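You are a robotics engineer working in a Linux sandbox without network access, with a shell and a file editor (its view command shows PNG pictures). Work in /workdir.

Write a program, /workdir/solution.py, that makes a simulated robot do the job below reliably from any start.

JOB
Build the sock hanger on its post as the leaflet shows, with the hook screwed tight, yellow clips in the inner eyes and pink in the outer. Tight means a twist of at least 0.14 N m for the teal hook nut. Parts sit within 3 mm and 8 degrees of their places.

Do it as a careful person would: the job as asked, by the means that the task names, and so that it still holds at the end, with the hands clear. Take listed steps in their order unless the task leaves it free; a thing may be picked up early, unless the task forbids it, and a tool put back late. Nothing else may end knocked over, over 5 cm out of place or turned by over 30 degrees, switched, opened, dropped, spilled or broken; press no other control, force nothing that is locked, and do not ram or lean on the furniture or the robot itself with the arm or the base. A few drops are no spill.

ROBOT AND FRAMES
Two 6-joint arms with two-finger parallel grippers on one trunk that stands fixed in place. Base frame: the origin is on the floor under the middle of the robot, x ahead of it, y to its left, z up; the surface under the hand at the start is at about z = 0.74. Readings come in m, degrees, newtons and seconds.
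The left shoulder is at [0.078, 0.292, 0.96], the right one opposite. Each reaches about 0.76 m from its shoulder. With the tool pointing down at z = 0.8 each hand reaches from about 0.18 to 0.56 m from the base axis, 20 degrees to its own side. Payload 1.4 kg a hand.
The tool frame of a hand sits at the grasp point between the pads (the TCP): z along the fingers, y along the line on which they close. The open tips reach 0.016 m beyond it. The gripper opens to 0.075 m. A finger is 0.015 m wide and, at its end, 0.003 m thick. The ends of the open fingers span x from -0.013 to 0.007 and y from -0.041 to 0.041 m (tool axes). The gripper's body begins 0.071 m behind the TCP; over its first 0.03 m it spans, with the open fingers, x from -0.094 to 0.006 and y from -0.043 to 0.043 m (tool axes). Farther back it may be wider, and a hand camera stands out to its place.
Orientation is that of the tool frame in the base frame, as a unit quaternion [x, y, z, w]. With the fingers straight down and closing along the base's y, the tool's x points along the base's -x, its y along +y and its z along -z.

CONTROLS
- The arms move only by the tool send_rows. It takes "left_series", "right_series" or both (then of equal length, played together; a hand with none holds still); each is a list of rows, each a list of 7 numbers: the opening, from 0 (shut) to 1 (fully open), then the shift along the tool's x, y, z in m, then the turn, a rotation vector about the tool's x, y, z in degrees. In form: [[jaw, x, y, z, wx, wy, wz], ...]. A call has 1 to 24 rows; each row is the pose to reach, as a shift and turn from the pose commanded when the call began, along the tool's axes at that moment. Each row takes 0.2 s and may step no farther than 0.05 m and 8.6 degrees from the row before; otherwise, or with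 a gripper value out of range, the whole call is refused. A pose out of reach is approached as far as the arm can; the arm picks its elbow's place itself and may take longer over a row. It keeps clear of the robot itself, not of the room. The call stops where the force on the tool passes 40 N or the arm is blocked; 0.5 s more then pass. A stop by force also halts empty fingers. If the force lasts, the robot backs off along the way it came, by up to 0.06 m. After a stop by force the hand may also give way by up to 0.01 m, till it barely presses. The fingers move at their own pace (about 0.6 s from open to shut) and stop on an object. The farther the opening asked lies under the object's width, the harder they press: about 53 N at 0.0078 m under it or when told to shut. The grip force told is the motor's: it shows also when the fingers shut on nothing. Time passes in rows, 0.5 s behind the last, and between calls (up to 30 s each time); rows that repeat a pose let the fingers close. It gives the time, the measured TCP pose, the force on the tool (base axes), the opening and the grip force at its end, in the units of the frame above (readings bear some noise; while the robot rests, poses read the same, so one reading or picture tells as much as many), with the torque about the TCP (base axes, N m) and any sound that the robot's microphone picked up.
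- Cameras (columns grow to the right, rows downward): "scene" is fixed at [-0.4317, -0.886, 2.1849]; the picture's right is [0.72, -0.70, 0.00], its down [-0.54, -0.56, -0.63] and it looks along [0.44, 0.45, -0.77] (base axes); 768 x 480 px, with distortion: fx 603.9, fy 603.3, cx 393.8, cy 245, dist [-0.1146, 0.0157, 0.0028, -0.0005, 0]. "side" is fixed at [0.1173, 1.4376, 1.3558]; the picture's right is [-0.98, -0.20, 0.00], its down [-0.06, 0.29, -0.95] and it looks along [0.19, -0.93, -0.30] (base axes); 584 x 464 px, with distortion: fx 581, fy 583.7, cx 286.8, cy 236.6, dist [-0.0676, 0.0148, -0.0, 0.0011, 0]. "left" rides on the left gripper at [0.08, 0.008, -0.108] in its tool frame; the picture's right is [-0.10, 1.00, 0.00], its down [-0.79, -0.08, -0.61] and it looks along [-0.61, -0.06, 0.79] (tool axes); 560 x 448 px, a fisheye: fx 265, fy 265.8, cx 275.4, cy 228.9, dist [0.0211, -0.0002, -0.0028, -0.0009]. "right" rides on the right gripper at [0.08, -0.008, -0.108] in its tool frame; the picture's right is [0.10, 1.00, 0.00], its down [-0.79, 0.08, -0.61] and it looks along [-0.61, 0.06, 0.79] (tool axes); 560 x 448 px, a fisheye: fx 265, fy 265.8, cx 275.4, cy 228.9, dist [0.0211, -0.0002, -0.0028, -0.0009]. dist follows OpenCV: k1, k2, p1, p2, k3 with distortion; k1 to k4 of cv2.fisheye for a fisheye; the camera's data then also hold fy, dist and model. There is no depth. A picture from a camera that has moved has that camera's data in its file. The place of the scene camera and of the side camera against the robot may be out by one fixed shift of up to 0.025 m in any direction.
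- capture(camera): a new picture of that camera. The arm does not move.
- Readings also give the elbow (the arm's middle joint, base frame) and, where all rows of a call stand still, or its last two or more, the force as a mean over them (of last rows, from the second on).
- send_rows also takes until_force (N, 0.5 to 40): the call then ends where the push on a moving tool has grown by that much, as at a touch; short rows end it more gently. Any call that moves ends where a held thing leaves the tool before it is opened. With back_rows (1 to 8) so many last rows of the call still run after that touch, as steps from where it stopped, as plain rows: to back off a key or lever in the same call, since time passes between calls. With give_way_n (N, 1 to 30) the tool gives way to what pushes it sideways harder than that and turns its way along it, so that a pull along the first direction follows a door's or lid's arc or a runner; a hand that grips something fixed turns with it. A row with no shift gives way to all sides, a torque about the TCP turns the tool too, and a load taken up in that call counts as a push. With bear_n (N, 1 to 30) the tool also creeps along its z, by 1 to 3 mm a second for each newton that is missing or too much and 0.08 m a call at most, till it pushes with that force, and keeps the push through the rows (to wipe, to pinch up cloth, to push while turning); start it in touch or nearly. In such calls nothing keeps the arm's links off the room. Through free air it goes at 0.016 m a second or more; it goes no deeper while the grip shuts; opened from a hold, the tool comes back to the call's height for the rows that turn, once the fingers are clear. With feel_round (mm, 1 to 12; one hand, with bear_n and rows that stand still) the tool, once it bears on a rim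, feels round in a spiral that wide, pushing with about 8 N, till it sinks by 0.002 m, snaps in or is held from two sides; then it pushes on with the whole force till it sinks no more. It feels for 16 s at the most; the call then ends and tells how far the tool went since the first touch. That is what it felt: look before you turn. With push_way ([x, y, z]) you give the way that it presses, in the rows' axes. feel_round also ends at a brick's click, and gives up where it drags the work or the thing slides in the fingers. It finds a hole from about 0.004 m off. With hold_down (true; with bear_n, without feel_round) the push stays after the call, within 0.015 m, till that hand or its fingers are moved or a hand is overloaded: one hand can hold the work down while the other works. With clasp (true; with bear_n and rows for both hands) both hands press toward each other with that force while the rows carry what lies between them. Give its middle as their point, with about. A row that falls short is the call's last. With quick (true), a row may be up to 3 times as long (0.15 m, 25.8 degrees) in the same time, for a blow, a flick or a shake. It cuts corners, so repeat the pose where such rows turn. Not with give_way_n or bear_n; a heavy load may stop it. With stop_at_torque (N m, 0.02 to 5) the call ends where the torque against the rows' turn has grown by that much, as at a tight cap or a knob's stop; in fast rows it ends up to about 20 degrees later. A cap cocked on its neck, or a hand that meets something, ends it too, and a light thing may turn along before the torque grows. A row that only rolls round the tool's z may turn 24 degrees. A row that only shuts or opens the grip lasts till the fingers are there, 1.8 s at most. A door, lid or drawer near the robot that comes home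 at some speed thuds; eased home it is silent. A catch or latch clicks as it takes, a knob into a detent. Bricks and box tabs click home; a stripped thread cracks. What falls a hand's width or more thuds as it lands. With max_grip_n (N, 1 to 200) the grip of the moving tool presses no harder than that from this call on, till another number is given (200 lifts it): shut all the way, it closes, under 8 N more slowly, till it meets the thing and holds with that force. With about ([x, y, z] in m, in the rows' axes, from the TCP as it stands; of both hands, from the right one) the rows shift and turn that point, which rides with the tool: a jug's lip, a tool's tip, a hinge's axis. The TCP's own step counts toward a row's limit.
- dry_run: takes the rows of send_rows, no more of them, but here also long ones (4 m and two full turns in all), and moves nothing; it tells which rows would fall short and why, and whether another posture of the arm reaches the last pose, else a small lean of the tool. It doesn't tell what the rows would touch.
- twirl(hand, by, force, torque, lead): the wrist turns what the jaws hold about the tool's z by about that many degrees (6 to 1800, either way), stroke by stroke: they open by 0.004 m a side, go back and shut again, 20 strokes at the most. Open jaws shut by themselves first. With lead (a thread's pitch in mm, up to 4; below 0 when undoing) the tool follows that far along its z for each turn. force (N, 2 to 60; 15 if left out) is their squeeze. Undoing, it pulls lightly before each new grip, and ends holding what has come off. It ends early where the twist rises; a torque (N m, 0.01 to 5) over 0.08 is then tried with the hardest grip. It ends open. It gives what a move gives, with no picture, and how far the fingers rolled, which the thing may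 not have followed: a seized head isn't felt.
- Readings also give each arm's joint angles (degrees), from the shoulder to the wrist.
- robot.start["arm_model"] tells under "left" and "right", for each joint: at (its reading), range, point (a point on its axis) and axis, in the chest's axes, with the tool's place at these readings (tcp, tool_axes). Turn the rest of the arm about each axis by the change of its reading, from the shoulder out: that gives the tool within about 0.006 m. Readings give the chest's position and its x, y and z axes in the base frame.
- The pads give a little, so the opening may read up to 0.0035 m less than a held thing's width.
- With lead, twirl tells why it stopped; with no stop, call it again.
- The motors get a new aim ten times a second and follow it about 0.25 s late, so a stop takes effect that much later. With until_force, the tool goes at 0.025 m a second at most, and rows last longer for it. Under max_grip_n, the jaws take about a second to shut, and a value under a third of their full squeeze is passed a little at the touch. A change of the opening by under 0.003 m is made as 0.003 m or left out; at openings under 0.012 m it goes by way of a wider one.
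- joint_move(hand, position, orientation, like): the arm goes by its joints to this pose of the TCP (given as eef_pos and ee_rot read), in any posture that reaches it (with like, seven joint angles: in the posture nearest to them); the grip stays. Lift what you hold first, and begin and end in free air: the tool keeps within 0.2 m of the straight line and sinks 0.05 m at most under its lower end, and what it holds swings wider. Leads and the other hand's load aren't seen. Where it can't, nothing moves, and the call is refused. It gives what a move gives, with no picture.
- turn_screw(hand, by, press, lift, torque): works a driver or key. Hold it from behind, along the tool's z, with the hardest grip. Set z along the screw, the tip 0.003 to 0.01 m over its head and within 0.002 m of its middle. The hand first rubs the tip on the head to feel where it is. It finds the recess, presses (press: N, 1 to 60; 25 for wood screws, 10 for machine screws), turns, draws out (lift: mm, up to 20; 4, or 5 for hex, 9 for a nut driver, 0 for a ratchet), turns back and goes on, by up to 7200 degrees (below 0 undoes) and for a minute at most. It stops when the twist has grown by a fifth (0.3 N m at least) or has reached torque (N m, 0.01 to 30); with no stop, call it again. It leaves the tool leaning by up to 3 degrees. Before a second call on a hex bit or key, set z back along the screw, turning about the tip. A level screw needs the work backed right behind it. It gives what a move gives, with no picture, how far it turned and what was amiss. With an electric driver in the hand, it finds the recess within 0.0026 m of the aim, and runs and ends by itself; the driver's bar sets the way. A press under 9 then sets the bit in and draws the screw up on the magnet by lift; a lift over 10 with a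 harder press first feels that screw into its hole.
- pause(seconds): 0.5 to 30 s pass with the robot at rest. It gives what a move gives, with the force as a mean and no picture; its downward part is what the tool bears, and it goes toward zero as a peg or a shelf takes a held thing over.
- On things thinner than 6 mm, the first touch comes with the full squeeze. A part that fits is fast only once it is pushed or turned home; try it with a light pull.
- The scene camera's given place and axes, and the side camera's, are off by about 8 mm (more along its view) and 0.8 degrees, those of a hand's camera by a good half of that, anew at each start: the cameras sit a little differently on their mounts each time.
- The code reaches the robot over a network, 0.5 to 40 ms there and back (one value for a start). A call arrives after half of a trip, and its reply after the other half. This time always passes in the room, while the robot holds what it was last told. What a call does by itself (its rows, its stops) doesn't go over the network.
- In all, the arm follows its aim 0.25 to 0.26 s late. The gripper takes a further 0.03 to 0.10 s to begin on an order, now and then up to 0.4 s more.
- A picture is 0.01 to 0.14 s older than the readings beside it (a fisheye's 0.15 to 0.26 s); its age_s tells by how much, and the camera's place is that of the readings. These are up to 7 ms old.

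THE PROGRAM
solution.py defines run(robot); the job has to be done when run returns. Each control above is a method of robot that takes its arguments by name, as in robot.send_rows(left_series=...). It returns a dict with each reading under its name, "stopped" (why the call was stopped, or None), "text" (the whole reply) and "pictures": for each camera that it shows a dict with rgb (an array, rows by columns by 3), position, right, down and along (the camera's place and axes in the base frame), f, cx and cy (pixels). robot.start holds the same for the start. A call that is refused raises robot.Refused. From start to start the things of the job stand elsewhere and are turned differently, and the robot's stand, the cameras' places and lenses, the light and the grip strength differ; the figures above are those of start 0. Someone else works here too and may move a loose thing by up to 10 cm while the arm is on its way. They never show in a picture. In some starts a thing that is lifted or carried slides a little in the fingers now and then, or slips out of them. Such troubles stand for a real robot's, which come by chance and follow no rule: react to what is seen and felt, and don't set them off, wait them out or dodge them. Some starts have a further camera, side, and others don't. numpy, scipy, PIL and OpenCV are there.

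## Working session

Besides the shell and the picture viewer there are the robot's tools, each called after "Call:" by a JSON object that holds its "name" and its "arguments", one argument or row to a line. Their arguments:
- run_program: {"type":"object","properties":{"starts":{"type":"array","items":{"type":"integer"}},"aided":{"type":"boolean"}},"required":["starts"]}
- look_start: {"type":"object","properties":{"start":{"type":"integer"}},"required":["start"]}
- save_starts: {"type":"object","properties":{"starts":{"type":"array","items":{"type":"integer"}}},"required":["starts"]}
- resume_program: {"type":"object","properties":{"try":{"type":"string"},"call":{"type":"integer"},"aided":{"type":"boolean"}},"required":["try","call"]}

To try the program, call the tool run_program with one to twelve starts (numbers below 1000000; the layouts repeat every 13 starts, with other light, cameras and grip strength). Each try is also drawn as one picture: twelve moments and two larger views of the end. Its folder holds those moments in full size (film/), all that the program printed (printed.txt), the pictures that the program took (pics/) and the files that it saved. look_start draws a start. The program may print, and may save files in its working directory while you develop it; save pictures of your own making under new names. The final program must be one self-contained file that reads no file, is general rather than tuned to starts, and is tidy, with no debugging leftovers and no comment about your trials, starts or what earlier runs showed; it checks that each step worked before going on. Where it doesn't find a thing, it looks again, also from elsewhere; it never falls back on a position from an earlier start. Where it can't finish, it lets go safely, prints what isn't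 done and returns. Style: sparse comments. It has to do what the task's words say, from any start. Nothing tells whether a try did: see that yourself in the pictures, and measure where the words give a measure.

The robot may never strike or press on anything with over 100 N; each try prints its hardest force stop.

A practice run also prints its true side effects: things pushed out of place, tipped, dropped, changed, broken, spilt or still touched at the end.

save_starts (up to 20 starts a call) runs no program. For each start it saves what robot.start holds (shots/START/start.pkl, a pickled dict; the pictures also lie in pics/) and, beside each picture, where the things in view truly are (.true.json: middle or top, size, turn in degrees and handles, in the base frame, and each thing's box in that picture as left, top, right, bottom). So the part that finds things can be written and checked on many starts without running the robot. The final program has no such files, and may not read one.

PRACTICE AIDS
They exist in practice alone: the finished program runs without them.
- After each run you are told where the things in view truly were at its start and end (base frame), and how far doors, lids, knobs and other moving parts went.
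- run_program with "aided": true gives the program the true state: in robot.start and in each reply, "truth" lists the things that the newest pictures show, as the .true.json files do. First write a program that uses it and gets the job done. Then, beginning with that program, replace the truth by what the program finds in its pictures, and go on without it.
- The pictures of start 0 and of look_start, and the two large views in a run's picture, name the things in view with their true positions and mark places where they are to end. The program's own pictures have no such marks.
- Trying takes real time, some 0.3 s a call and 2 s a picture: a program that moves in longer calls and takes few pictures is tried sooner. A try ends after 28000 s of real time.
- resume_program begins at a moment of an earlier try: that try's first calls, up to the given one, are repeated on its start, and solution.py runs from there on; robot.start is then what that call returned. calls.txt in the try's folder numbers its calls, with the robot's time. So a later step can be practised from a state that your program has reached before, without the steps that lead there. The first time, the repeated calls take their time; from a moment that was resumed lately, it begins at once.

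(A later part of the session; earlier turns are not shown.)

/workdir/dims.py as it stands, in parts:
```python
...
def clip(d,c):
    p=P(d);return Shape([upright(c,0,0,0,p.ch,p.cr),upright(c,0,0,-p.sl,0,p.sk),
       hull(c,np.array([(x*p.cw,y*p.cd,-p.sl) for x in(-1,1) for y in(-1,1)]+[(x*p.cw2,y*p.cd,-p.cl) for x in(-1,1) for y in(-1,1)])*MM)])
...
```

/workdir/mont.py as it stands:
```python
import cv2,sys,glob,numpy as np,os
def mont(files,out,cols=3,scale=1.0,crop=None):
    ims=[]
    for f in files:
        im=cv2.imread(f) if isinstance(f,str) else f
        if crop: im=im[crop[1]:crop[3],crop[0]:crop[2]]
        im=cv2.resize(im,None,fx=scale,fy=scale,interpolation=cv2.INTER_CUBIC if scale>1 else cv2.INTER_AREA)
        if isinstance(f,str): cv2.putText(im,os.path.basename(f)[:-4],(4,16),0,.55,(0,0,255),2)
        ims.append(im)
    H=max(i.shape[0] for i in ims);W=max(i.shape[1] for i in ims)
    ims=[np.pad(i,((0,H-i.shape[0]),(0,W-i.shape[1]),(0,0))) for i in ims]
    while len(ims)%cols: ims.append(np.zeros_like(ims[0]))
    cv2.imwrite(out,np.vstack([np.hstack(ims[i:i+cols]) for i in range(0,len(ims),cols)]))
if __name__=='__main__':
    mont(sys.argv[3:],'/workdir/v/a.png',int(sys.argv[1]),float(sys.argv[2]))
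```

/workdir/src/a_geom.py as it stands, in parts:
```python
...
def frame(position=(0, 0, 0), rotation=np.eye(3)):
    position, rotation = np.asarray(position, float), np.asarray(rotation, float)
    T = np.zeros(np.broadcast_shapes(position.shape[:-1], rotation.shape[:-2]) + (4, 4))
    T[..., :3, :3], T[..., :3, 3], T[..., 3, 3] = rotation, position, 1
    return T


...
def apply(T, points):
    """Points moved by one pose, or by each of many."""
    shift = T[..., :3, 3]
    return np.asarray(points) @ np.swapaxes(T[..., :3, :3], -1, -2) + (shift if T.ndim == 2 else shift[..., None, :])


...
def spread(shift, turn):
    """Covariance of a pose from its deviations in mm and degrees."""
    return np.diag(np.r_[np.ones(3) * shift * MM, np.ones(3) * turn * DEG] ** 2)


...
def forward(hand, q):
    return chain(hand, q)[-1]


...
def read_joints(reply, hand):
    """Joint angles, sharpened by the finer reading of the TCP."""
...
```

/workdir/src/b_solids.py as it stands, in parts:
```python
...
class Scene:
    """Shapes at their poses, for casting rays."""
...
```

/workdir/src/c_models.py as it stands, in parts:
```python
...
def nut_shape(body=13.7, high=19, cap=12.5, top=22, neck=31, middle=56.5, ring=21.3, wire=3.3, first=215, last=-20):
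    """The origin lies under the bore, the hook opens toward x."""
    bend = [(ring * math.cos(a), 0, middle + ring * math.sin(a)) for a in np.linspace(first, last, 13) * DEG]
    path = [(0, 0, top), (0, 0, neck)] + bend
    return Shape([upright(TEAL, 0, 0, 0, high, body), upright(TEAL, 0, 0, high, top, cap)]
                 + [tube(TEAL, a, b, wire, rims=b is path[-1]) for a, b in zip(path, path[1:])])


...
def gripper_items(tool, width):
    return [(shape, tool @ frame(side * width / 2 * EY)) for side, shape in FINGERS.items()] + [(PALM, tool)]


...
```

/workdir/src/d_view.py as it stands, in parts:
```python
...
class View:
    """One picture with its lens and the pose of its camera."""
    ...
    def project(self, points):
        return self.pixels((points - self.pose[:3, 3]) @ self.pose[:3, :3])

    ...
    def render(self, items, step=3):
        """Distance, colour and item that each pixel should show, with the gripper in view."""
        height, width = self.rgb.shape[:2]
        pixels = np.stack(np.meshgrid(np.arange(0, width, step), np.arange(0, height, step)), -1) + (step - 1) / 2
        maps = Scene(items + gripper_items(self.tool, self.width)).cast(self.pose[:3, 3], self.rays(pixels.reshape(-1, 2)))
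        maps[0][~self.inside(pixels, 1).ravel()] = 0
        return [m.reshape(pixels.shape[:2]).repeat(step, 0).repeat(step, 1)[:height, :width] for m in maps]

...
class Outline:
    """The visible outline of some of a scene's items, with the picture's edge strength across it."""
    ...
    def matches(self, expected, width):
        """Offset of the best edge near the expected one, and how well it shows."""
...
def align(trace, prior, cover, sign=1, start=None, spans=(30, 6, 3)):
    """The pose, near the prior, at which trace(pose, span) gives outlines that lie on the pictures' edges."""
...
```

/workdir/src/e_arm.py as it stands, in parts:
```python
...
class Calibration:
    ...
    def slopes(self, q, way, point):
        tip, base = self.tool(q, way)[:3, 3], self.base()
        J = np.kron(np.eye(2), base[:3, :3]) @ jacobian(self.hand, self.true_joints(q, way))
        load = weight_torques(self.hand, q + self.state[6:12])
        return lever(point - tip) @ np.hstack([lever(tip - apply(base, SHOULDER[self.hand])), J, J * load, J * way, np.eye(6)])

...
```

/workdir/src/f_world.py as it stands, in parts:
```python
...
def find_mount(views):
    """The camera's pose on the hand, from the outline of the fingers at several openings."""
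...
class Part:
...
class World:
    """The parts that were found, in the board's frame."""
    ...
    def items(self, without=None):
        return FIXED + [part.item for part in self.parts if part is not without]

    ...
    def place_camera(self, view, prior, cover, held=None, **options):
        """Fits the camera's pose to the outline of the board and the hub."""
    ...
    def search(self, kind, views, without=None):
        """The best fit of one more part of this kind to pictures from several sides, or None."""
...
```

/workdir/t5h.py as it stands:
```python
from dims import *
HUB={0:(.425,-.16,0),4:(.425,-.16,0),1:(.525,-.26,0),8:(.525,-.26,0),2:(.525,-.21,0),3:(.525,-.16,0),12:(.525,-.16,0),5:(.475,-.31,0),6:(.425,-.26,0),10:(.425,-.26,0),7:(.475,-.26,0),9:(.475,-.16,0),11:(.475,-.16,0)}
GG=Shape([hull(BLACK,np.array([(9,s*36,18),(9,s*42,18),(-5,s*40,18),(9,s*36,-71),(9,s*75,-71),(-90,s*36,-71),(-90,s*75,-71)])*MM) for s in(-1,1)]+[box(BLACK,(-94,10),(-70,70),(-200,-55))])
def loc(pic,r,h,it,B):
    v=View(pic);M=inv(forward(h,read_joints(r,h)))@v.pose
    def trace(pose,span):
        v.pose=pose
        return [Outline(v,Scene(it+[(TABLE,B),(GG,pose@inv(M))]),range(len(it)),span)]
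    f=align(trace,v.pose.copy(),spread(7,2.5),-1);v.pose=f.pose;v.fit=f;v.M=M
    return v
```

View /workdir/v/a.png

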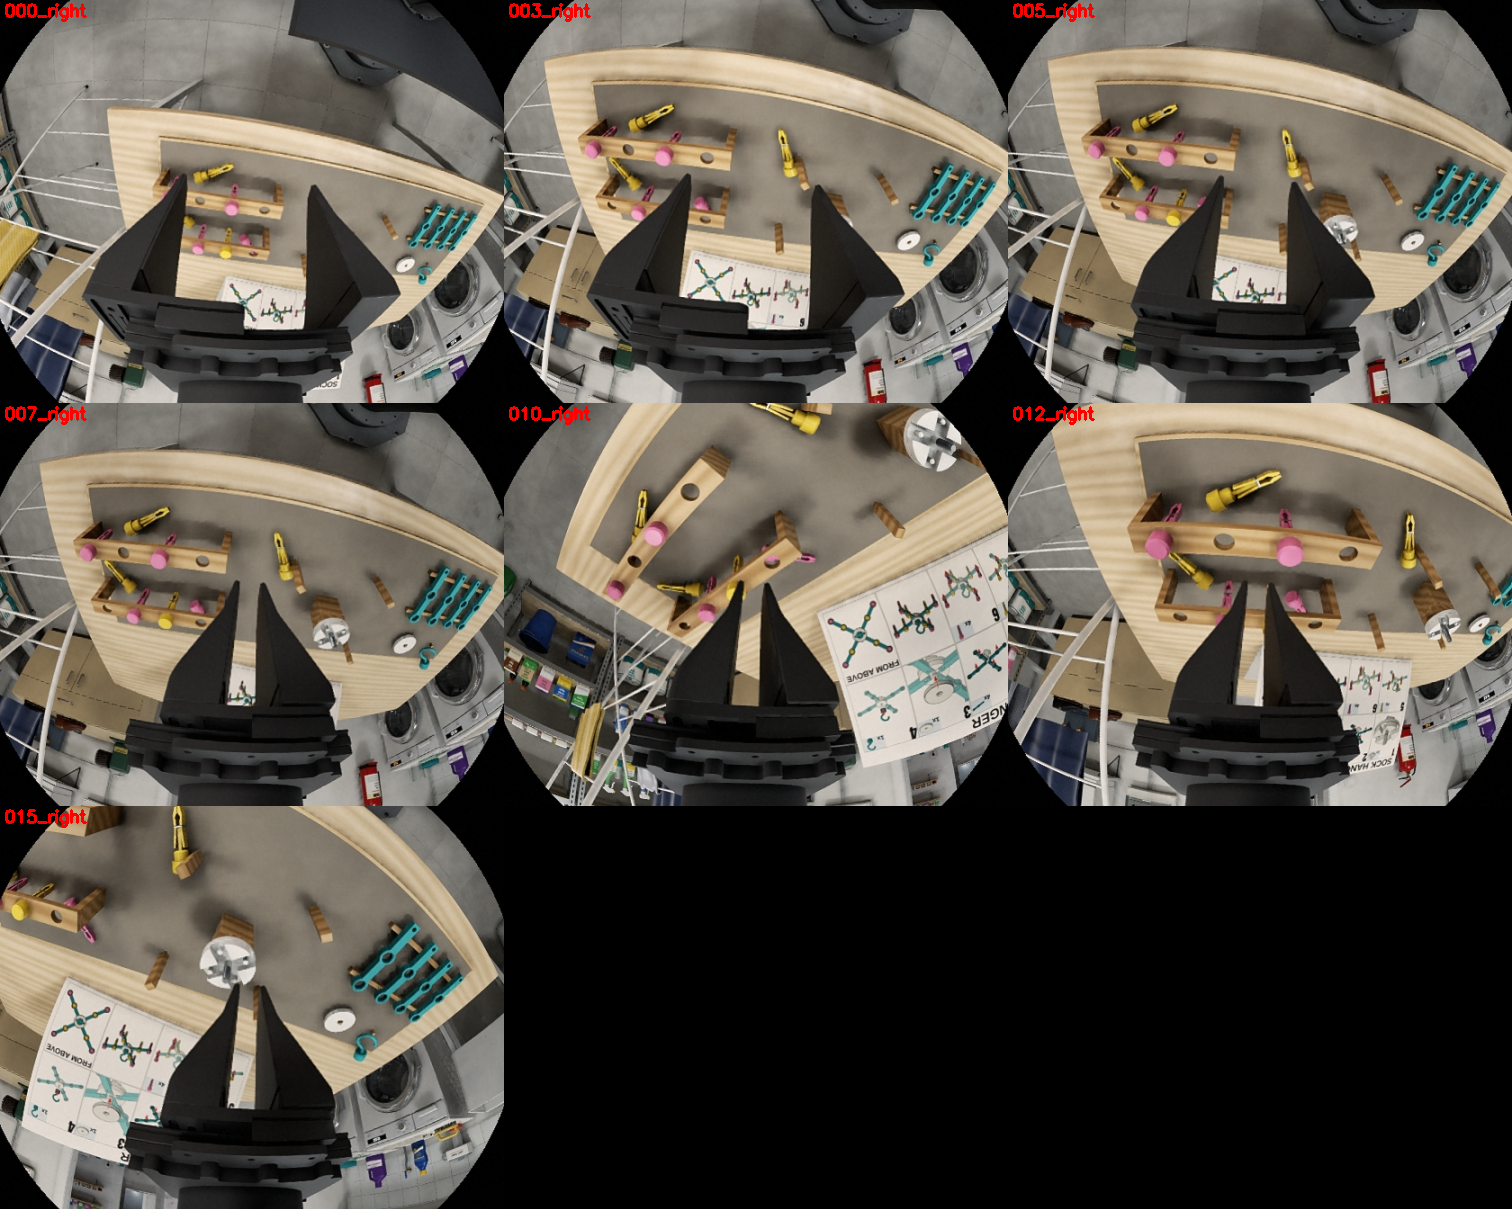

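```bash
cd /workdir; cat dims.py | head -60; cat > u.py <<'E'
import sys; sys.path.insert(0,'/workdir/src')
from f_world import *
import pickle,glob,time
from mont import mont
np.set_printoptions(precision=2,suppress=True,linewidth=170)
U=np.r_[[MM]*3,[DEG]*3]
def load(f):
    d=pickle.load(open(f,'rb'))
    for v in d['V']: v.rgb=v.rgb.astype(np.float32)
    return d
def show(T): return '%s z%s x%s'%((T[:3,3]/MM).round(1),T[:3,2].round(2),T[:3,0].round(2))
def overlay(v,items,idx=None,scale=2,around=None,size=120):
    sc=Scene(items+gripper_items(v.tool,v.width));o=Outline(v,sc,range(len(items)) if idx is None else idx,3,3000)
    im=cv2.resize(np.uint8(v.rgb[...,::-1]),None,fx=scale,fy=scale,interpolation=cv2.INTER_CUBIC)
    for p in o.pixels: cv2.circle(im,tuple(int(round(x)) for x in (p+.5)*scale-.5),0 if scale<4 else 1,(0,0,255),-1)
    if around is not None:
        c=(v.project(around)*scale).astype(int);s=size*scale//2;im=np.pad(im,((s,s),(s,s),(0,0)))
        c=np.clip(c,0,[im.shape[1]-2*s,im.shape[0]-2*s]);im=im[c[1]:c[1]+2*s,c[0]:c[0]+2*s]
    return im
E
cat > t13.py <<'E'
from u import *
s=int(sys.argv[1]);V=load(f'runs/010_start{s}/log.pkl')['V'];W=World()
if s==3: V=V[-3:]
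for k in [ARM,DISC,NUT]+CLIPS:
    for i in range(k.count):
        t=time.time();f=W.search(k,V)
        if f is None: print(k.name,'none');break
        W.parts.append(Part(k,f.pose,f.cover));print(k.name,show(f.pose),'%.2f'%f.share,f.count,np.sqrt(np.diag(f.cover))/U,'%.1fs'%(time.time()-t))
pickle.dump([[p.kind.name,p.pose] for p in W.parts],open(f'/tmp/parts{s}.pkl','wb'))
mont([overlay(v,W.items(),range(3,3+len(W.parts)),1) for v in V[:6]],'v/a.png',3,1)
E
python3 t13.py 2
```

```text
import sys; sys.path.insert(0,'/workdir/src')
from d_view import *
import json,os
D=dict(bx0=-170,bx1=130,by=410,bz=749,inset=5,mz=749.6,post=20,postz=805,pr=110,pw=5,pl=5,pz=813,
 rx0=-95,rx1=15,rw=15,ry0=-392,ry1=-180,rz=817,rt=8,leg=10,
 lx0=-120,lx1=-30,lw=4,ly0=180,ly1=390,lz=759,dx=65,dy=235,dr=28.5,db=5,dz0=757,dz1=765,nx=65,ny=325,nr=3.3,nz=765,
 hr=29,hz0=805,hz1=813,hz2=822,hs=8,sr=4,sz=847,gr=2.7,gd=21,gz=820,
 ax=-142.5,aw=7.5,ah=7.5,ab=3.5,e1=68,e2=122,er=13,eb=8.5,at=10,
 cr=11,ch=14,sk=7,sl=12,cw=6,cd=4,cl=60,cw2=4)
if os.path.exists('/workdir/dims.json'): D.update(json.load(open('/workdir/dims.json')))
class P: 
    def __init__(s,d): s.__dict__.update(d)
def board(d):
    p=P(d);S=[box(WOOD,(p.bx0,p.bx1),(-p.by,p.by),(740,p.bz),step=.0093),
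      box(GREY,(p.bx0+p.inset,p.bx1-p.inset),(-p.by+p.inset,p.by-p.inset),(p.mz-.5,p.mz),step=.0093),
      box(WOOD,(-p.post,p.post),(-p.post,p.post),(p.mz,p.postz))]
    for k in range(4): S.append(box(WOOD,(p.pr-p.pl,p.pr+p.pl),(-p.pw,p.pw),(p.mz,p.pz),spin(EZ,(45+90*k)*DEG)))
    for x in (p.rx0,p.rx1):
        S.append(box(WOOD,(x-p.rw,x+p.rw),(p.ry0,p.ry1),(p.rz-p.rt,p.rz),step=.006))
        for y in ((p.ry0,p.ry0+p.leg),(p.ry1-p.leg,p.ry1)): S.append(box(WOOD,(x-p.rw,x+p.rw),y,(p.mz,p.rz-p.rt)))
    for x in (p.lx0,p.lx1): S.append(box(WOOD,(x-p.lw,x+p.lw),(p.ly0,p.ly1),(p.mz,p.lz),step=.006))
    S+=[upright(WOOD,p.nx,p.ny,p.mz,p.nz,p.nr),upright(WOOD,p.dx,p.dy,p.mz,p.nz,p.nr)]
    return Shape(S)
def hub(d):
    p=P(d);S=[upright(WHITE,0,0,p.hz0,p.hz1,p.hr),upright(STEEL,0,0,p.hz1,p.sz,p.sr)]
    for k in range(4):
        T=spin(EZ,(45+90*k)*DEG);a=math.asin(p.hs/p.hr)
        pts=[(p.hs,p.hs)]+[(p.hr*math.cos(t),p.hr*math.sin(t)) for t in np.linspace(a,math.pi/2-a,7)]
        S.append(hull(WHITE,apply(T,np.array([(x,y,z) for x,y in pts for z in (p.hz1,p.hz2)])*MM)))
        c=apply(T,[p.gd,0,0]);S.append(upright(WHITE,c[0],c[1],p.hz1,p.gz,p.gr))
    return Shape(S)
def arm(d):
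    p=P(d);w=(-p.aw,p.aw);z=(0,p.at)
    return Shape([box(TEAL,(0,p.ah-p.ab),w,z),upright(TEAL,p.ah,0,0,p.at,p.ab*1.5,p.ab),box(TEAL,(p.ah+p.ab,p.e1-p.eb),w,z),
      box(TEAL,(p.ah-p.ab,p.ah+p.ab),(p.ab,p.aw),z),box(TEAL,(p.ah-p.ab,p.ah+p.ab),(-p.aw,-p.ab),z),
      upright(TEAL,p.e1,0,0,p.at,p.er,p.eb),box(TEAL,(p.e1+p.eb,p.e2-p.eb),w,z),upright(TEAL,p.e2,0,0,p.at,p.er,p.eb)])
def disc(d):
    p=P(d);return Shape([upright(WHITE,0,0,0,p.dz1-p.dz0,p.dr,p.db)])
def clip(d,c):
    p=P(d);return Shape([upright(c,0,0,0,p.ch,p.cr),upright(c,0,0,-p.sl,0,p.sk),
       hull(c,np.array([(x*p.cw,y*p.cd,-p.sl) for x in(-1,1) for y in(-1,1)]+[(x*p.cw2,y*p.cd,-p.cl) for x in(-1,1) for y in(-1,1)])*MM)])
TABLE=Shape([box(WOOD,(-200,220),(-470,470),(700,740),step=1)])
def layout0(d,B):
    p=P(d);A=arm(d);it=[(board(d),B),(hub(d),B),(disc(d),B@frame(np.array([p.dx,p.dy,p.dz0])*MM))]
    for k in range(4): it.append((A,B@frame(np.array([p.ax,199+57*k,p.lz])*MM)))
    C={c:clip(d,c) for c in(YELLOW,PINK)}
    for i,x in enumerate((p.rx0,p.rx1)):
        for k in range(4): it.append((C[(YELLOW,PINK)[(i+k)%2]],B@frame(np.array([x,-205-54*k,p.rz])*MM)@spin(EZ,math.pi/2)))
    return it
def draw(view,outs,scale=2,crop=None):
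    im=cv2.resize(view.rgb[...,::-1].astype(np.uint8),None,fx=scale,fy=scale,interpolation=cv2.INTER_CUBIC)
    for o in outs:
        if not len(o.pixels): continue
        off,tr=o.matches(np.zeros(len(o.pixels)),1.5)
        for px,f,t in zip(o.pixels,off,tr):
            c=tuple(int(round(v*8)) for v in (px+.5)*scale-.5)
            cv2.circle(im,c,10,(0,200,0) if t>0 and abs(f)<1 else (0,0,255),-1,cv2.LINE_AA,3)
    return im if crop is None else im[crop[1]*scale:crop[3]*scale,crop[0]*scale:crop[2]*scale]
hanger arm [-134.8  313.3  769.5] z[-0.   -0.03 -1.  ] x[ 1. -0. -0.] 0.85 512 [0.26 0.28 0.34 1.56 0.27 0.2 ] 1.1s
hanger arm [-135.1  204.   766.6] z[-0.01 -0.94 -0.35] x[ 1.   -0.   -0.01] 0.63 353 [0.31 0.31 0.46 2.06 0.34 0.27] 1.0s
hanger arm [-134.9  369.8  759.5] z[0.   0.05 1.  ] x[ 1.  0. -0.] 0.80 501 [0.23 0.37 0.39 1.78 0.3  0.23] 1.1s
hanger arm [-134.8  256.2  769.5] z[-0.   -0.03 -1.  ] x[ 1. -0. -0.] 0.85 517 [0.26 0.28 0.36 1.6  0.28 0.2 ] 1.1s
clamp disc none
hook nut [138.4 367.  762.1] z[-0.86 -0.5   0.01] x[-0.45  0.78  0.45] 0.87 410 [0.49 0.46 0.46 1.12 0.82 0.7 ] 1.0s
yellow clip [-66.5 -87.5 759. ] z[0.89 0.44 0.1 ] x[-0.45  0.83  0.33] 0.83 216 [0.24 0.2  0.39 3.02 1.57 0.52] 1.0s
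yellow clip [   5.9 -351.2  758.5] z[0.74 0.67 0.08] x[-0.68  0.73  0.06] 0.70 152 [0.57 0.46 0.7  3.76 3.79 1.71] 0.9s
yellow clip [-107.3 -320.5  758.5] z[ 0.48 -0.88  0.07] x[0.86 0.48 0.19] 0.75 151 [0.28 0.27 0.57 1.57 2.52 0.45] 0.9s
yellow clip [  17.9 -261.5  819.4] z[-0.59  0.5   0.63] x[-0.81 -0.41 -0.43] 0.87 74 [0.45 0.41 0.58 3.57 2.57 3.33] 0.9s
pink clip [  40.8 -219.7  760.1] z[-0.81 -0.55  0.19] x[-0.53  0.57 -0.62] 0.77 92 [0.42 0.22 0.52 3.4  2.36 0.96] 0.9s
pink clip [ -95.4 -367.   815.7] z[-0.02  0.04  1.  ] x[-0.9   0.43 -0.03] 0.92 105 [0.25 0.26 0.35 0.47 0.49 4.28] 1.0s
pink clip [ -94.9 -258.7  815.5] z[-0.03 -0.01  1.  ] x[-0.48 -0.88 -0.02] 0.91 105 [0.17 0.13 0.27 0.3  0.43 4.31] 1.0s
pink clip [  18.3 -316.6  820. ] z[-0.57  0.64  0.52] x[0.73 0.09 0.68] 0.89 83 [0.5  0.48 0.52 3.39 4.01 2.52] 0.9s
```

```bash
cd /workdir; cat > t14.py <<'E'
from u import *
for s in (1,4):
    L=pickle.load(open(f'runs/006_start{s}/log.pkl','rb'));print(type(L),len(L))
    for e in L[:40]:
        print([ (k if not isinstance(k,dict) else 'dict') for k in e] if not isinstance(e,dict) else {k:(v if isinstance(v,str) else type(v).__name__) for k,v in e.items()})
    break
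E
python3 t14.py | cut -c1-200 | head -20; ls runs/006_start1/pics | grep png | tr '\n' ' '
```

```text
<class 'list'> 18
{'h': 'right', 'cmd': 'ndarray', 'r': 'dict', 'pics': 'dict', 'tag': ''}
{'h': 'right', 'cmd': 'ndarray', 'r': 'dict', 'pics': 'dict', 'tag': 'jaw'}
{'h': 'right', 'cmd': 'ndarray', 'r': 'dict', 'pics': 'dict', 'tag': 'jaw'}
{'h': 'right', 'cmd': 'ndarray', 'r': 'dict', 'pics': 'dict', 'tag': 'jaw'}
{'h': 'right', 'cmd': 'ndarray', 'r': 'dict', 'pics': 'dict', 'tag': 'jaw'}
{'h': 'right', 'cmd': 'ndarray', 'r': 'dict', 'pics': 'dict', 'tag': 'leaflet'}
{'h': 'right', 'cmd': 'ndarray', 'r': 'dict', 'pics': 'dict', 'tag': 'leaflet'}
{'h': 'left', 'cmd': 'ndarray', 'r': 'dict', 'pics': 'dict', 'tag': 'jaw'}
{'h': 'left', 'cmd': 'ndarray', 'r': 'dict', 'pics': 'dict', 'tag': 'jaw'}
{'h': 'left', 'cmd': 'ndarray', 'r': 'dict', 'pics': 'dict', 'tag': 'jaw'}
{'h': 'left', 'cmd': 'ndarray', 'r': 'dict', 'pics': 'dict', 'tag': 'jaw'}
{'h': 'left', 'cmd': 'ndarray', 'r': 'dict', 'pics': 'dict', 'tag': 'nut'}
{'h': 'left', 'cmd': 'ndarray', 'r': 'dict', 'pics': 'dict', 'tag': 'nut'}
{'h': 'left', 'cmd': 'ndarray', 'r': 'dict', 'pics': 'dict', 'tag': 'nut'}
{'h': 'left', 'cmd': 'ndarray', 'r': 'dict', 'pics': 'dict', 'tag': 'nut'}
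{'h': 'right', 'cmd': 'ndarray', 'r': 'dict', 'pics': 'dict', 'tag': 'side'}
{'h': 'right', 'cmd': 'ndarray', 'r': 'dict', 'pics': 'dict', 'tag': 'side'}
{'h': 'right', 'cmd': 'ndarray', 'r': 'dict', 'pics': 'dict', 'tag': 'side'}
000_left.png 000_right.png 000_scene.png 000_side.png 003_right.png 006_right.png 008_right.png 010_right.png 012_right.png 015_right.png 017_left.png 019_left.png 022_left.png 024_left.png 026_left.png 029_left.png 031_left.png 034_left.png 036_left.png 037_right.png 040_left.png 041_right.png 043_left.png 044_right.png 
```

```bash
cd /workdir; cat > t14.py <<'E'
from u import *
from t5h import HUB as HUBS
class R: pass
out={}
W=World()
for s in (1,4,5,6,9,12):
    L=pickle.load(open(f'runs/006_start{s}/log.pkl','rb'));B=frame(HUBS[s%13]);h='left'
    js=[]
    for e in L:
        if e['h']==h and e['tag']=='jaw':
            v=View(e['pics'][h]);v.mount=inv(forward(h,read_joints(e['r'],h)))@v.pose;v.width=e['r'][h+'_width'];js.append(v)
    M=find_mount(js).pose;V=[]
    for e in L:
        if e['tag']=='nut':
            v=View(e['pics'][h]);v.mount=M;v.width=e['r'][h+'_width'];P=inv(B)@forward(h,read_joints(e['r'],h))@M
            f=W.place_camera(v,P,spread(9,3));v.pose=f.pose
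            m=np.median(v.rgb[v.render(FIXED)[1]==GREY],0);v.white=np.float32(m/PAINT[GREY]/(m/PAINT[GREY]).mean());v.grey=m.mean()
            print(s,'%.2f'%f.share,f.count,np.sqrt(np.diag(f.cover))/U)
            if f.share>.6: V.append(v)
    W.parts=[Part(ARM,frame(np.array([-135,199+57*k,759])*MM),None) for k in range(4)]
    f=W.search(NUT,V)
    if f: print(show(f.pose),f.share);out[s]=(V,f.pose)
    W.parts=[]
pickle.dump(out,open('/tmp/nut.pkl','wb'))
mont([overlay(v,[(NUT.shape,T)],None,4,apply(T,NUT.centre),100) for V,T in out.values() for v in V[:4]][:16],'v/a.png',4,1)
E
python3 t14.py
```

```text
1 0.58 221 [0.77 0.62 1.53 0.13 0.26 0.11]
1 0.80 86 [0.45 1.5  0.64 0.44 0.18 0.13]
1 0.69 266 [0.83 0.81 1.4  0.14 0.24 0.07]
1 0.62 277 [0.89 0.5  1.29 0.11 0.21 0.1 ]
[-120.1  409.   765.8] z[-0.41  0.86 -0.29] x[ 0.91  0.41 -0.09] 0.5730994152046783
4 0.82 66 [1.09 1.67 1.07 0.4  0.43 0.27]
4 0.77 57 [1.49 4.71 2.11 1.   0.88 0.97]
[103.2 273.7 766.9] z[ 0.96  0.08 -0.28] x[ 0.14 -0.97  0.18] 0.7927927927927928
5 0.76 70 [0.99 1.24 0.92 0.32 0.35 0.25]
5 0.76 71 [0.69 0.86 0.84 0.24 0.28 0.28]
[152.8 392.8 752.6] z[-1.    0.    0.01] x[0.   1.   0.05] 0.7177033492822966
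6 0.74 133 [0.66 0.54 1.61 0.16 0.37 0.11]
6 0.64 313 [0.68 0.37 0.52 0.1  0.14 0.07]
6 0.61 120 [0.46 0.33 1.31 0.15 0.3  0.09]
[  9.5 435.4 754.5] z[ 0.68 -0.73 -0.04] x[-0.73 -0.68  0.06] 0.6869300911854104
9 0.75 160 [0.51 0.51 1.3  0.13 0.29 0.09]
9 0.73 363 [0.55 0.3  0.46 0.09 0.12 0.06]
9 0.74 178 [0.34 0.25 1.12 0.1  0.26 0.08]
[ 10.3 362.5 766.5] z[ 0.86  0.46 -0.19] x[ 0.47 -0.88  0.  ] 0.7041420118343196
12 0.67 82 [0.93 0.96 1.57 0.28 0.41 0.18]
12 0.42 53 [0.52 0.39 1.47 0.15 0.45 0.11]
[ 34.5 406.4 763.4] z[ 0.81  0.53 -0.26] x[ 0.58 -0.78  0.23] 0.8053097345132744
```

View /workdir/v/a.png

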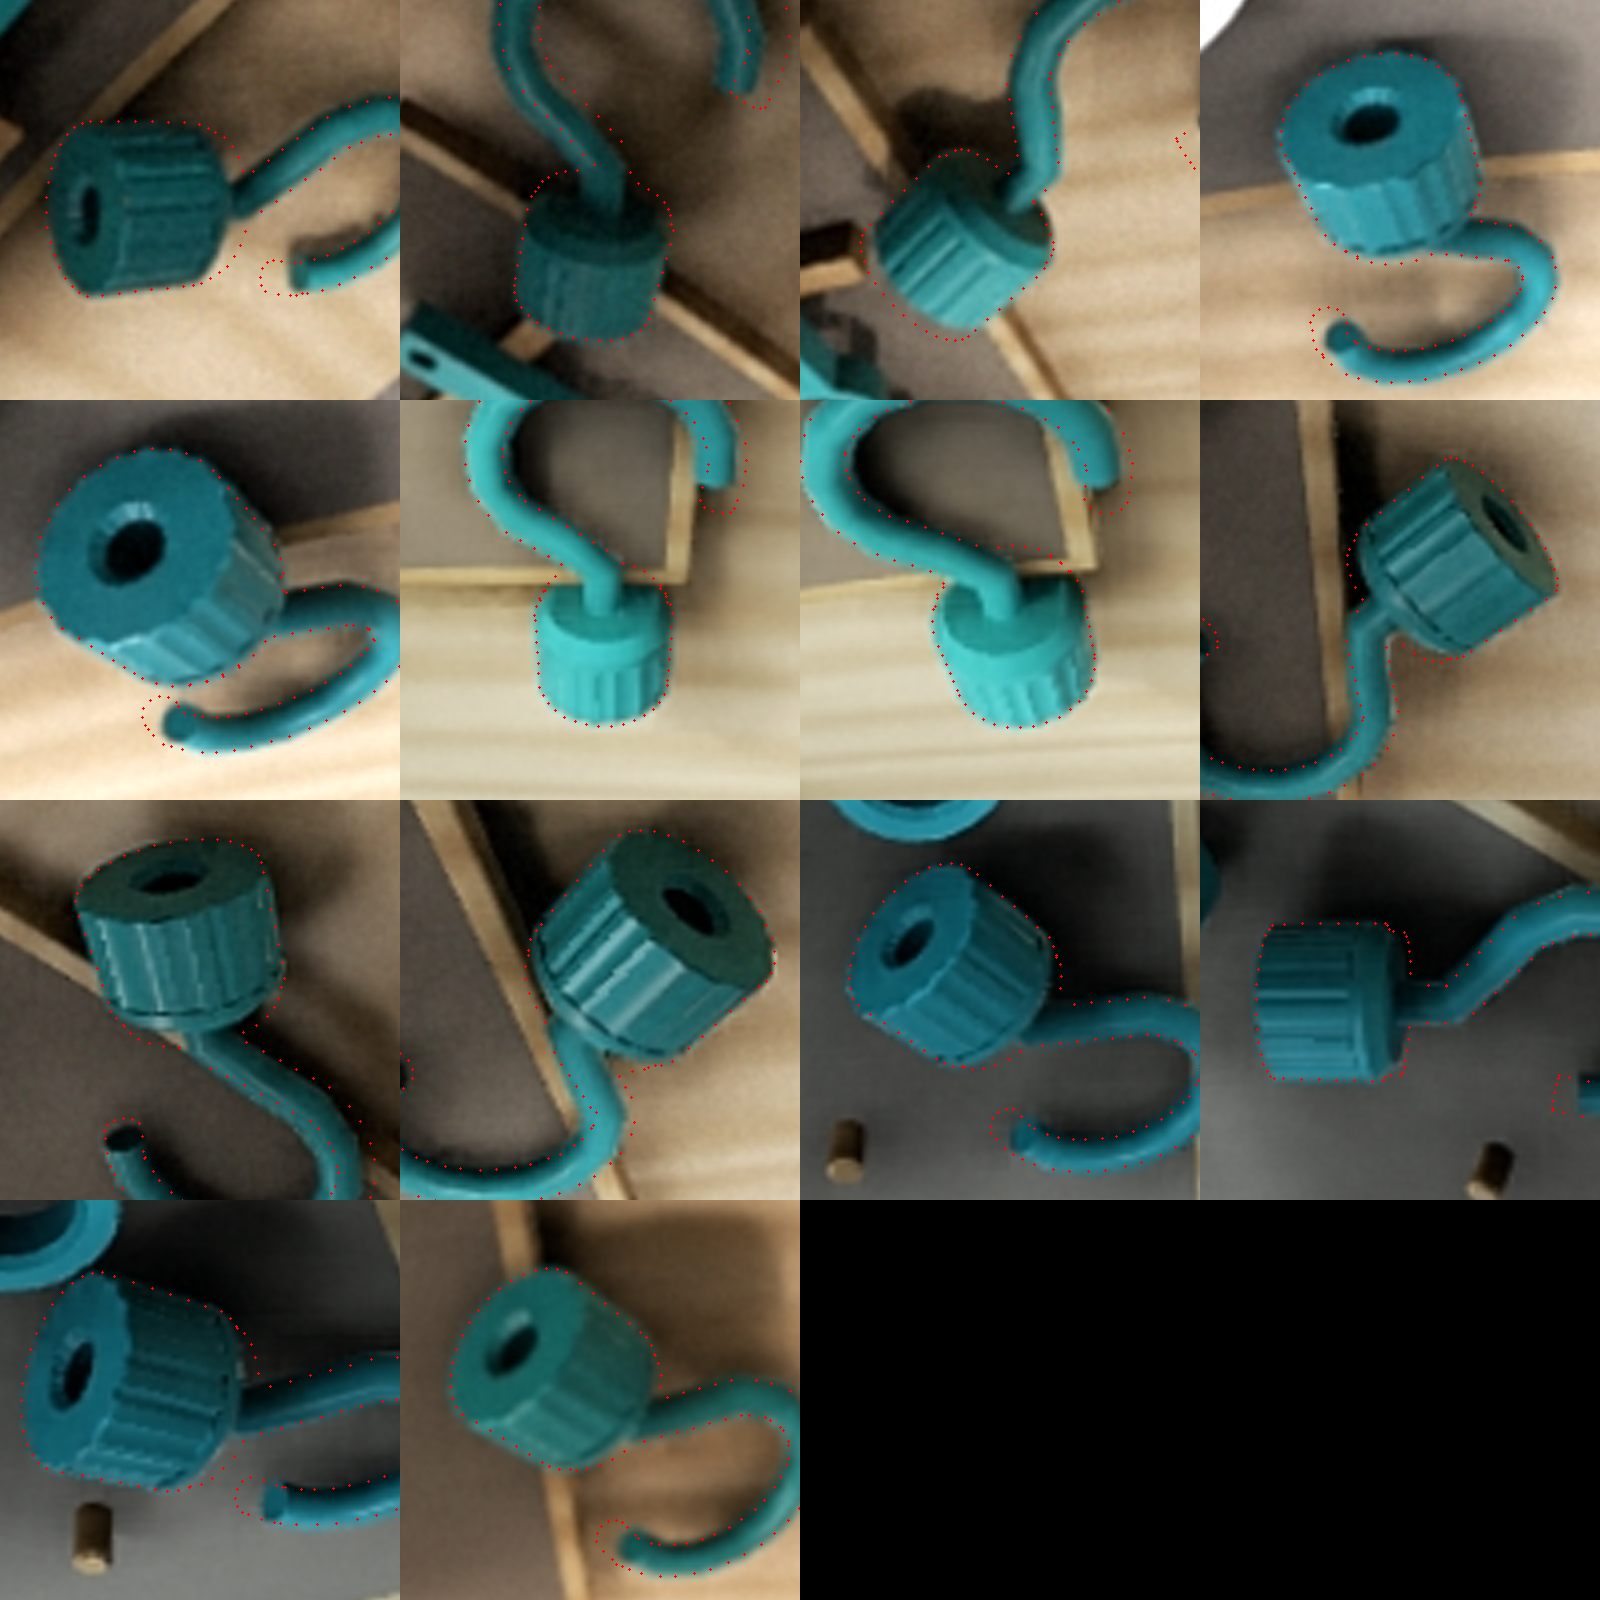

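```bash
cd /workdir; cat > t15.py <<'E'
from u import *
D=pickle.load(open('/tmp/nut.pkl','rb'))
for s in (1,2,4):
    d=load(f'runs/010_start{s}/log.pkl');W=World();V=d['V'][-3:]
    W.parts=[Part(ARM,frame(np.array([-135,199+57*k,759])*MM),None) for k in range(4)]
    f=W.search(NUT,V);D[100+s]=(V,f.pose);print(s,show(f.pose),f.share)
names='body high cap top neck middle ring wire first last'.split();p=np.array([13.7,19,11.5,21.5,29,56.5,21.3,3.2,215,-8.])
def shape(p): return nut_shape(*p)
poses={(s,i):T for s,(V,T) in D.items() for i in range(len(V))}
def outl(sh,v,T,span=3): return Outline(v,Scene([(sh,T)]+FIXED+gripper_items(v.tool,v.width)),[0],span,900)
for it in range(8):
    sh=shape(p);A=np.zeros((len(p),)*2);b=np.zeros(len(p));tot=[]
    dsh=[shape(p+np.eye(len(p))[k]*1e-4) for k in range(len(p))]
    assert all(len(d.edges)==len(sh.edges) for d in dsh)
    dE=np.array([(d.edges[:,0]-sh.edges[:,0])/1e-4 for d in dsh])
    for s,(V,T0) in D.items():
        f=align(lambda T,sp:[outl(sh,v,T,sp) for v in V],T0,spread(5,8),spans=(6,3));T0=f.pose;D[s]=(V,T0)
        for i,v in enumerate(V):
            C=spread(1.0,.5);f=align(lambda T,sp:[outl(sh,v,T,sp)],T0,C,spans=(6,3));T=poses[s,i]=f.pose
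            o=outl(sh,v,T)
            if len(o.points)<20: continue
            J=o.slopes(T[:3,3]);off,tr=o.matches(np.zeros(len(J)),1.5);w=tr*np.maximum(1-(off/2.5)**2,0)**2/(.25*(1+len(J)/60))
            K=np.einsum('ni,kni->nk',J[:,:3],dE[:,o.number]@T[:3,:3].T)
            Hpp=J.T@(J*w[:,None])+np.linalg.inv(C);Hpk=J.T@(K*w[:,None]);g=J.T@(w*off)+np.linalg.solve(C,gap(T0,T))
            A+=K.T@(K*w[:,None])-Hpk.T@np.linalg.solve(Hpp,Hpk);b+=K.T@(w*off)-Hpk.T@np.linalg.solve(Hpp,g);tot.append(f.share)
    A+=np.diag(1/np.array([1,1,1,1,2,2,1,1,10,10.])**2);p+=np.linalg.solve(A,b);print(p,'%.3f'%np.mean(tot))
print(np.sqrt(np.diag(np.linalg.inv(A))),(sh.high-sh.low)/MM)
for s,(V,T) in D.items(): print(s,show(T))
mont([overlay(D[s][0][i],[(sh,T)],None,3,apply(T,[0,0,.04]),130) for (s,i),T in list(poses.items())[:12]],'v/a.png',4,1)
E
python3 t15.py
```

```text
1 [-118.   409.3  762.8] z[-0.44  0.86 -0.26] x[ 0.9   0.42 -0.12] 0.7226890756302521
2 [140.8 368.2 762.6] z[-0.87 -0.5  -0.02] x[-0.45  0.76  0.47] 0.7784090909090909
4 [113.  270.3 758.1] z[-0.24  0.33  0.92] x[ 0.95 -0.13  0.29] 0.8939393939393939Traceback (most recent call last):
  File "/workdir/t15.py", line 14, in <module>
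    assert all(len(d.edges)==len(sh.edges) for d in dsh)
           ~~~^^^^^^^^^^^^^^^^^^^^^^^^^^^^^^^^^^^^^^^^^^
AssertionError
```

View /workdir/v/a.png

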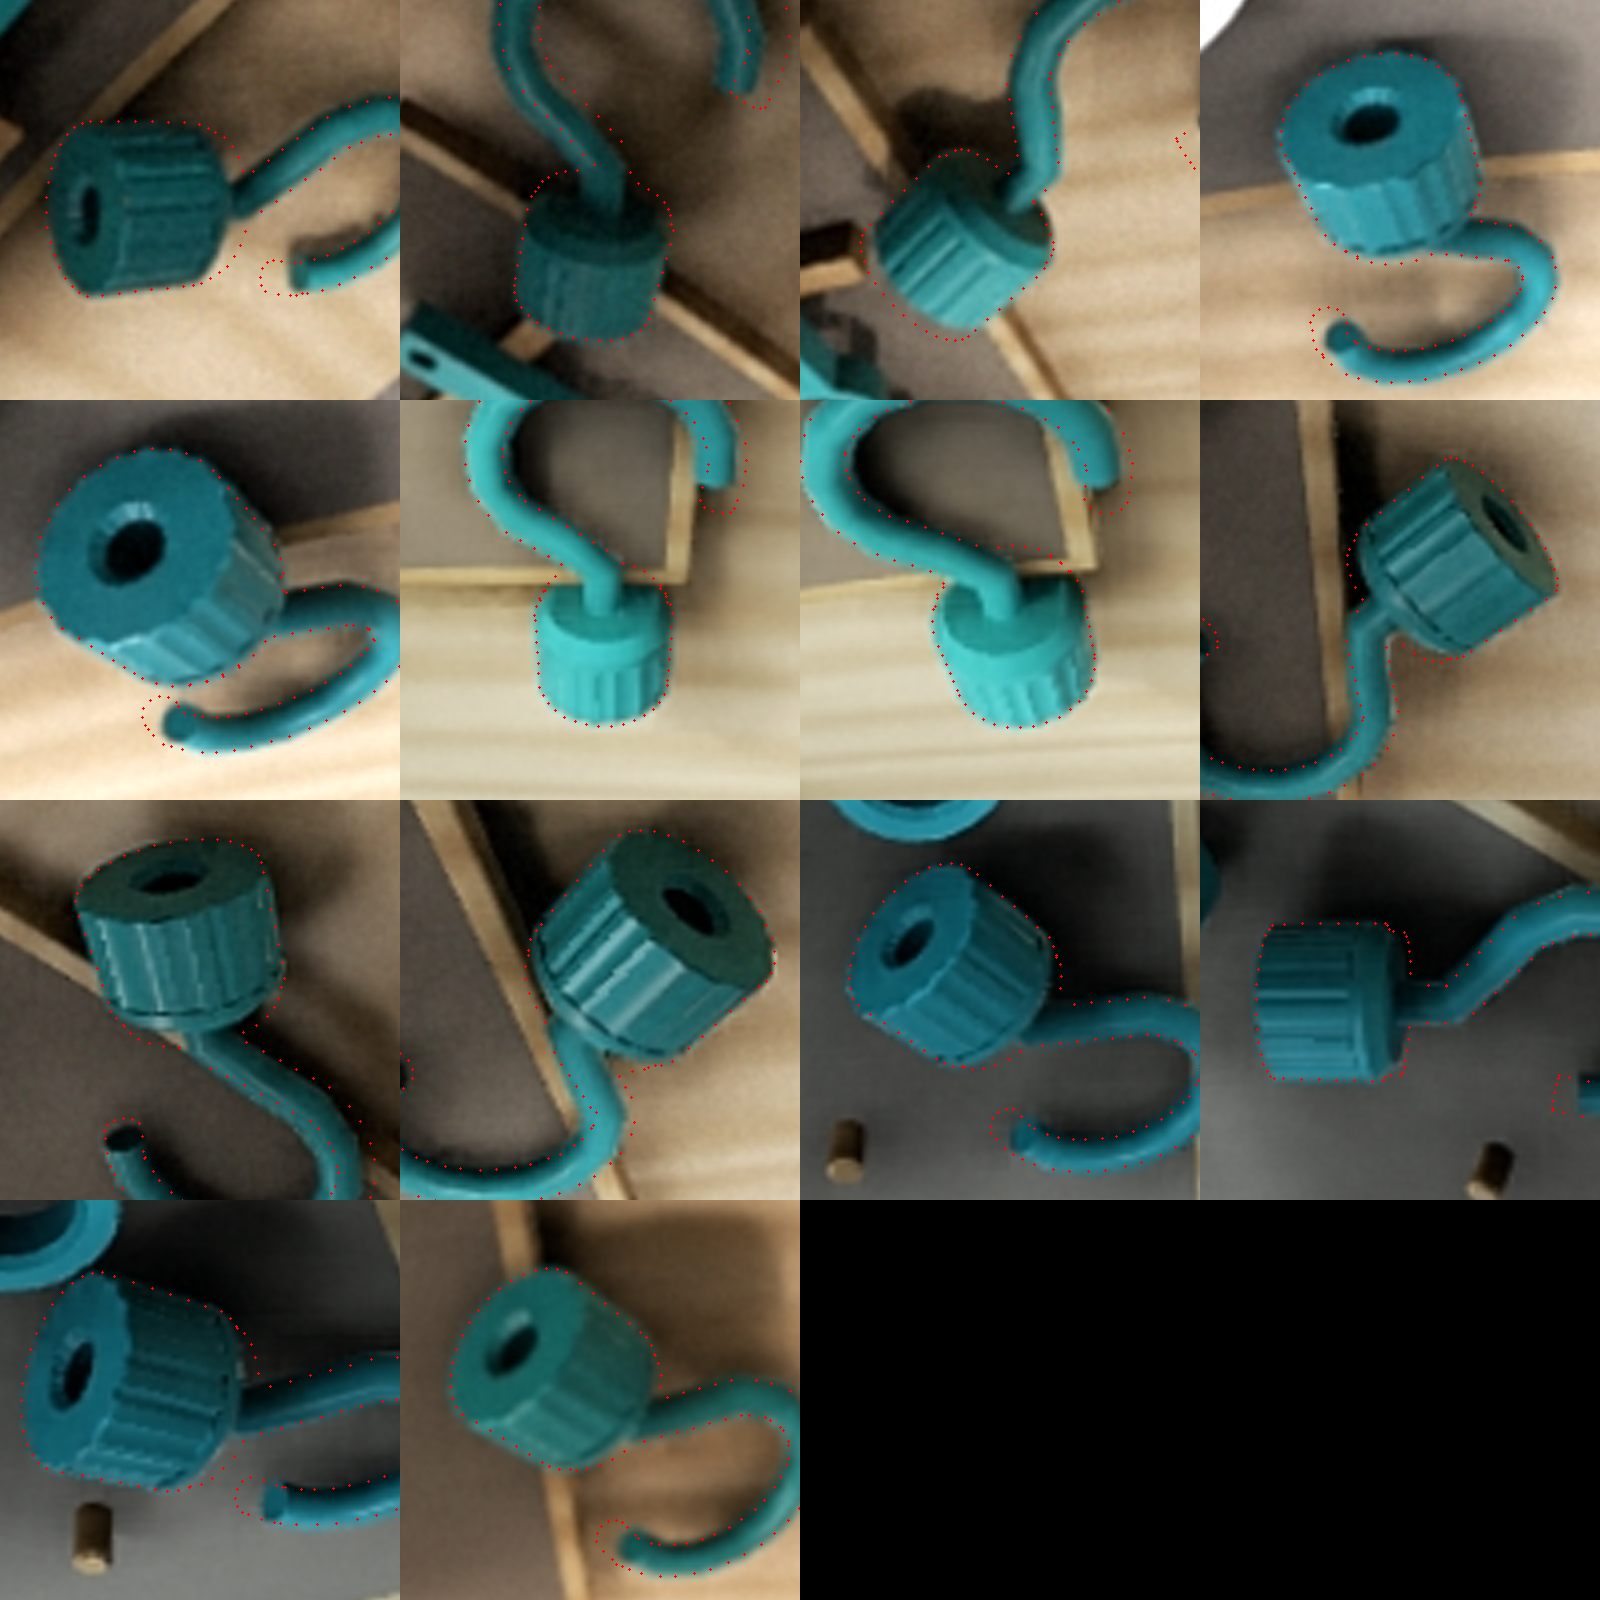

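```bash
cd /workdir; sed -i 's/p=np.array(\[13.7,19,11.5,21.5,29,56.5,21.3,3.2,215,-8.\])/p=np.array([13.71,19.03,11.52,21.57,29.13,56.5,21.3,3.2,215,-8.])/; s/for s in (1,2,4):/for s in (1,2):/' t15.py; python3 t15.py
```

```text
1 [-118.   409.3  762.8] z[-0.44  0.86 -0.26] x[ 0.9   0.42 -0.12] 0.7226890756302521
2 [140.8 368.2 762.6] z[-0.87 -0.5  -0.02] x[-0.45  0.76  0.47] 0.7784090909090909
[ 13.75  17.89  11.33  20.52  29.37  55.39  20.91   3.37 215.16  -6.44] 0.810
[ 13.78  17.5   11.29  20.12  29.43  55.15  20.45   3.43 216.05  -6.55] 0.885
[ 13.8   17.41  11.33  20.    29.53  55.26  20.07   3.46 217.36  -7.82] 0.922
[ 13.79  17.45  11.36  19.96  29.61  55.38  19.87   3.48 218.29  -9.14] 0.946
[ 13.78  17.47  11.39  19.96  29.66  55.42  19.8    3.48 218.57  -9.71] 0.950
[ 13.78  17.49  11.42  19.95  29.68  55.43  19.77   3.48 218.55  -9.92] 0.949
[ 13.77  17.49  11.45  19.96  29.69  55.42  19.77   3.48 218.54  -9.99] 0.948
[ 13.77  17.49  11.47  19.96  29.69  55.43  19.76   3.48 218.55 -10.01] 0.949
[0.04 0.13 0.19 0.18 0.17 0.13 0.04 0.02 1.29 0.37] [45.91 27.55 78.44]
1 [-119.3  408.4  765.6] z[-0.46  0.85 -0.24] x[ 0.88  0.46 -0.07]
4 [103.3 273.6 767.1] z[ 0.96  0.11 -0.27] x[ 0.17 -0.96  0.21]
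5 [150.6 393.1 753.9] z[-1.   -0.01 -0.02] x[-0.01  1.   -0.01]
6 [  9.9 435.3 754.1] z[ 0.66 -0.75 -0.01] x[-0.75 -0.66  0.  ]
9 [ 11.  362.1 765.8] z[ 0.85  0.5  -0.17] x[ 0.51 -0.86  0.05]
12 [ 33.2 406.8 766.4] z[ 0.79  0.55 -0.26] x[ 0.61 -0.74  0.28]
101 [-118.6  411.1  762. ] z[-0.47  0.85 -0.24] x[ 0.88  0.47 -0.06]
102 [138.7 366.6 762.2] z[-0.87 -0.49 -0.01] x[-0.44  0.78  0.43]
```

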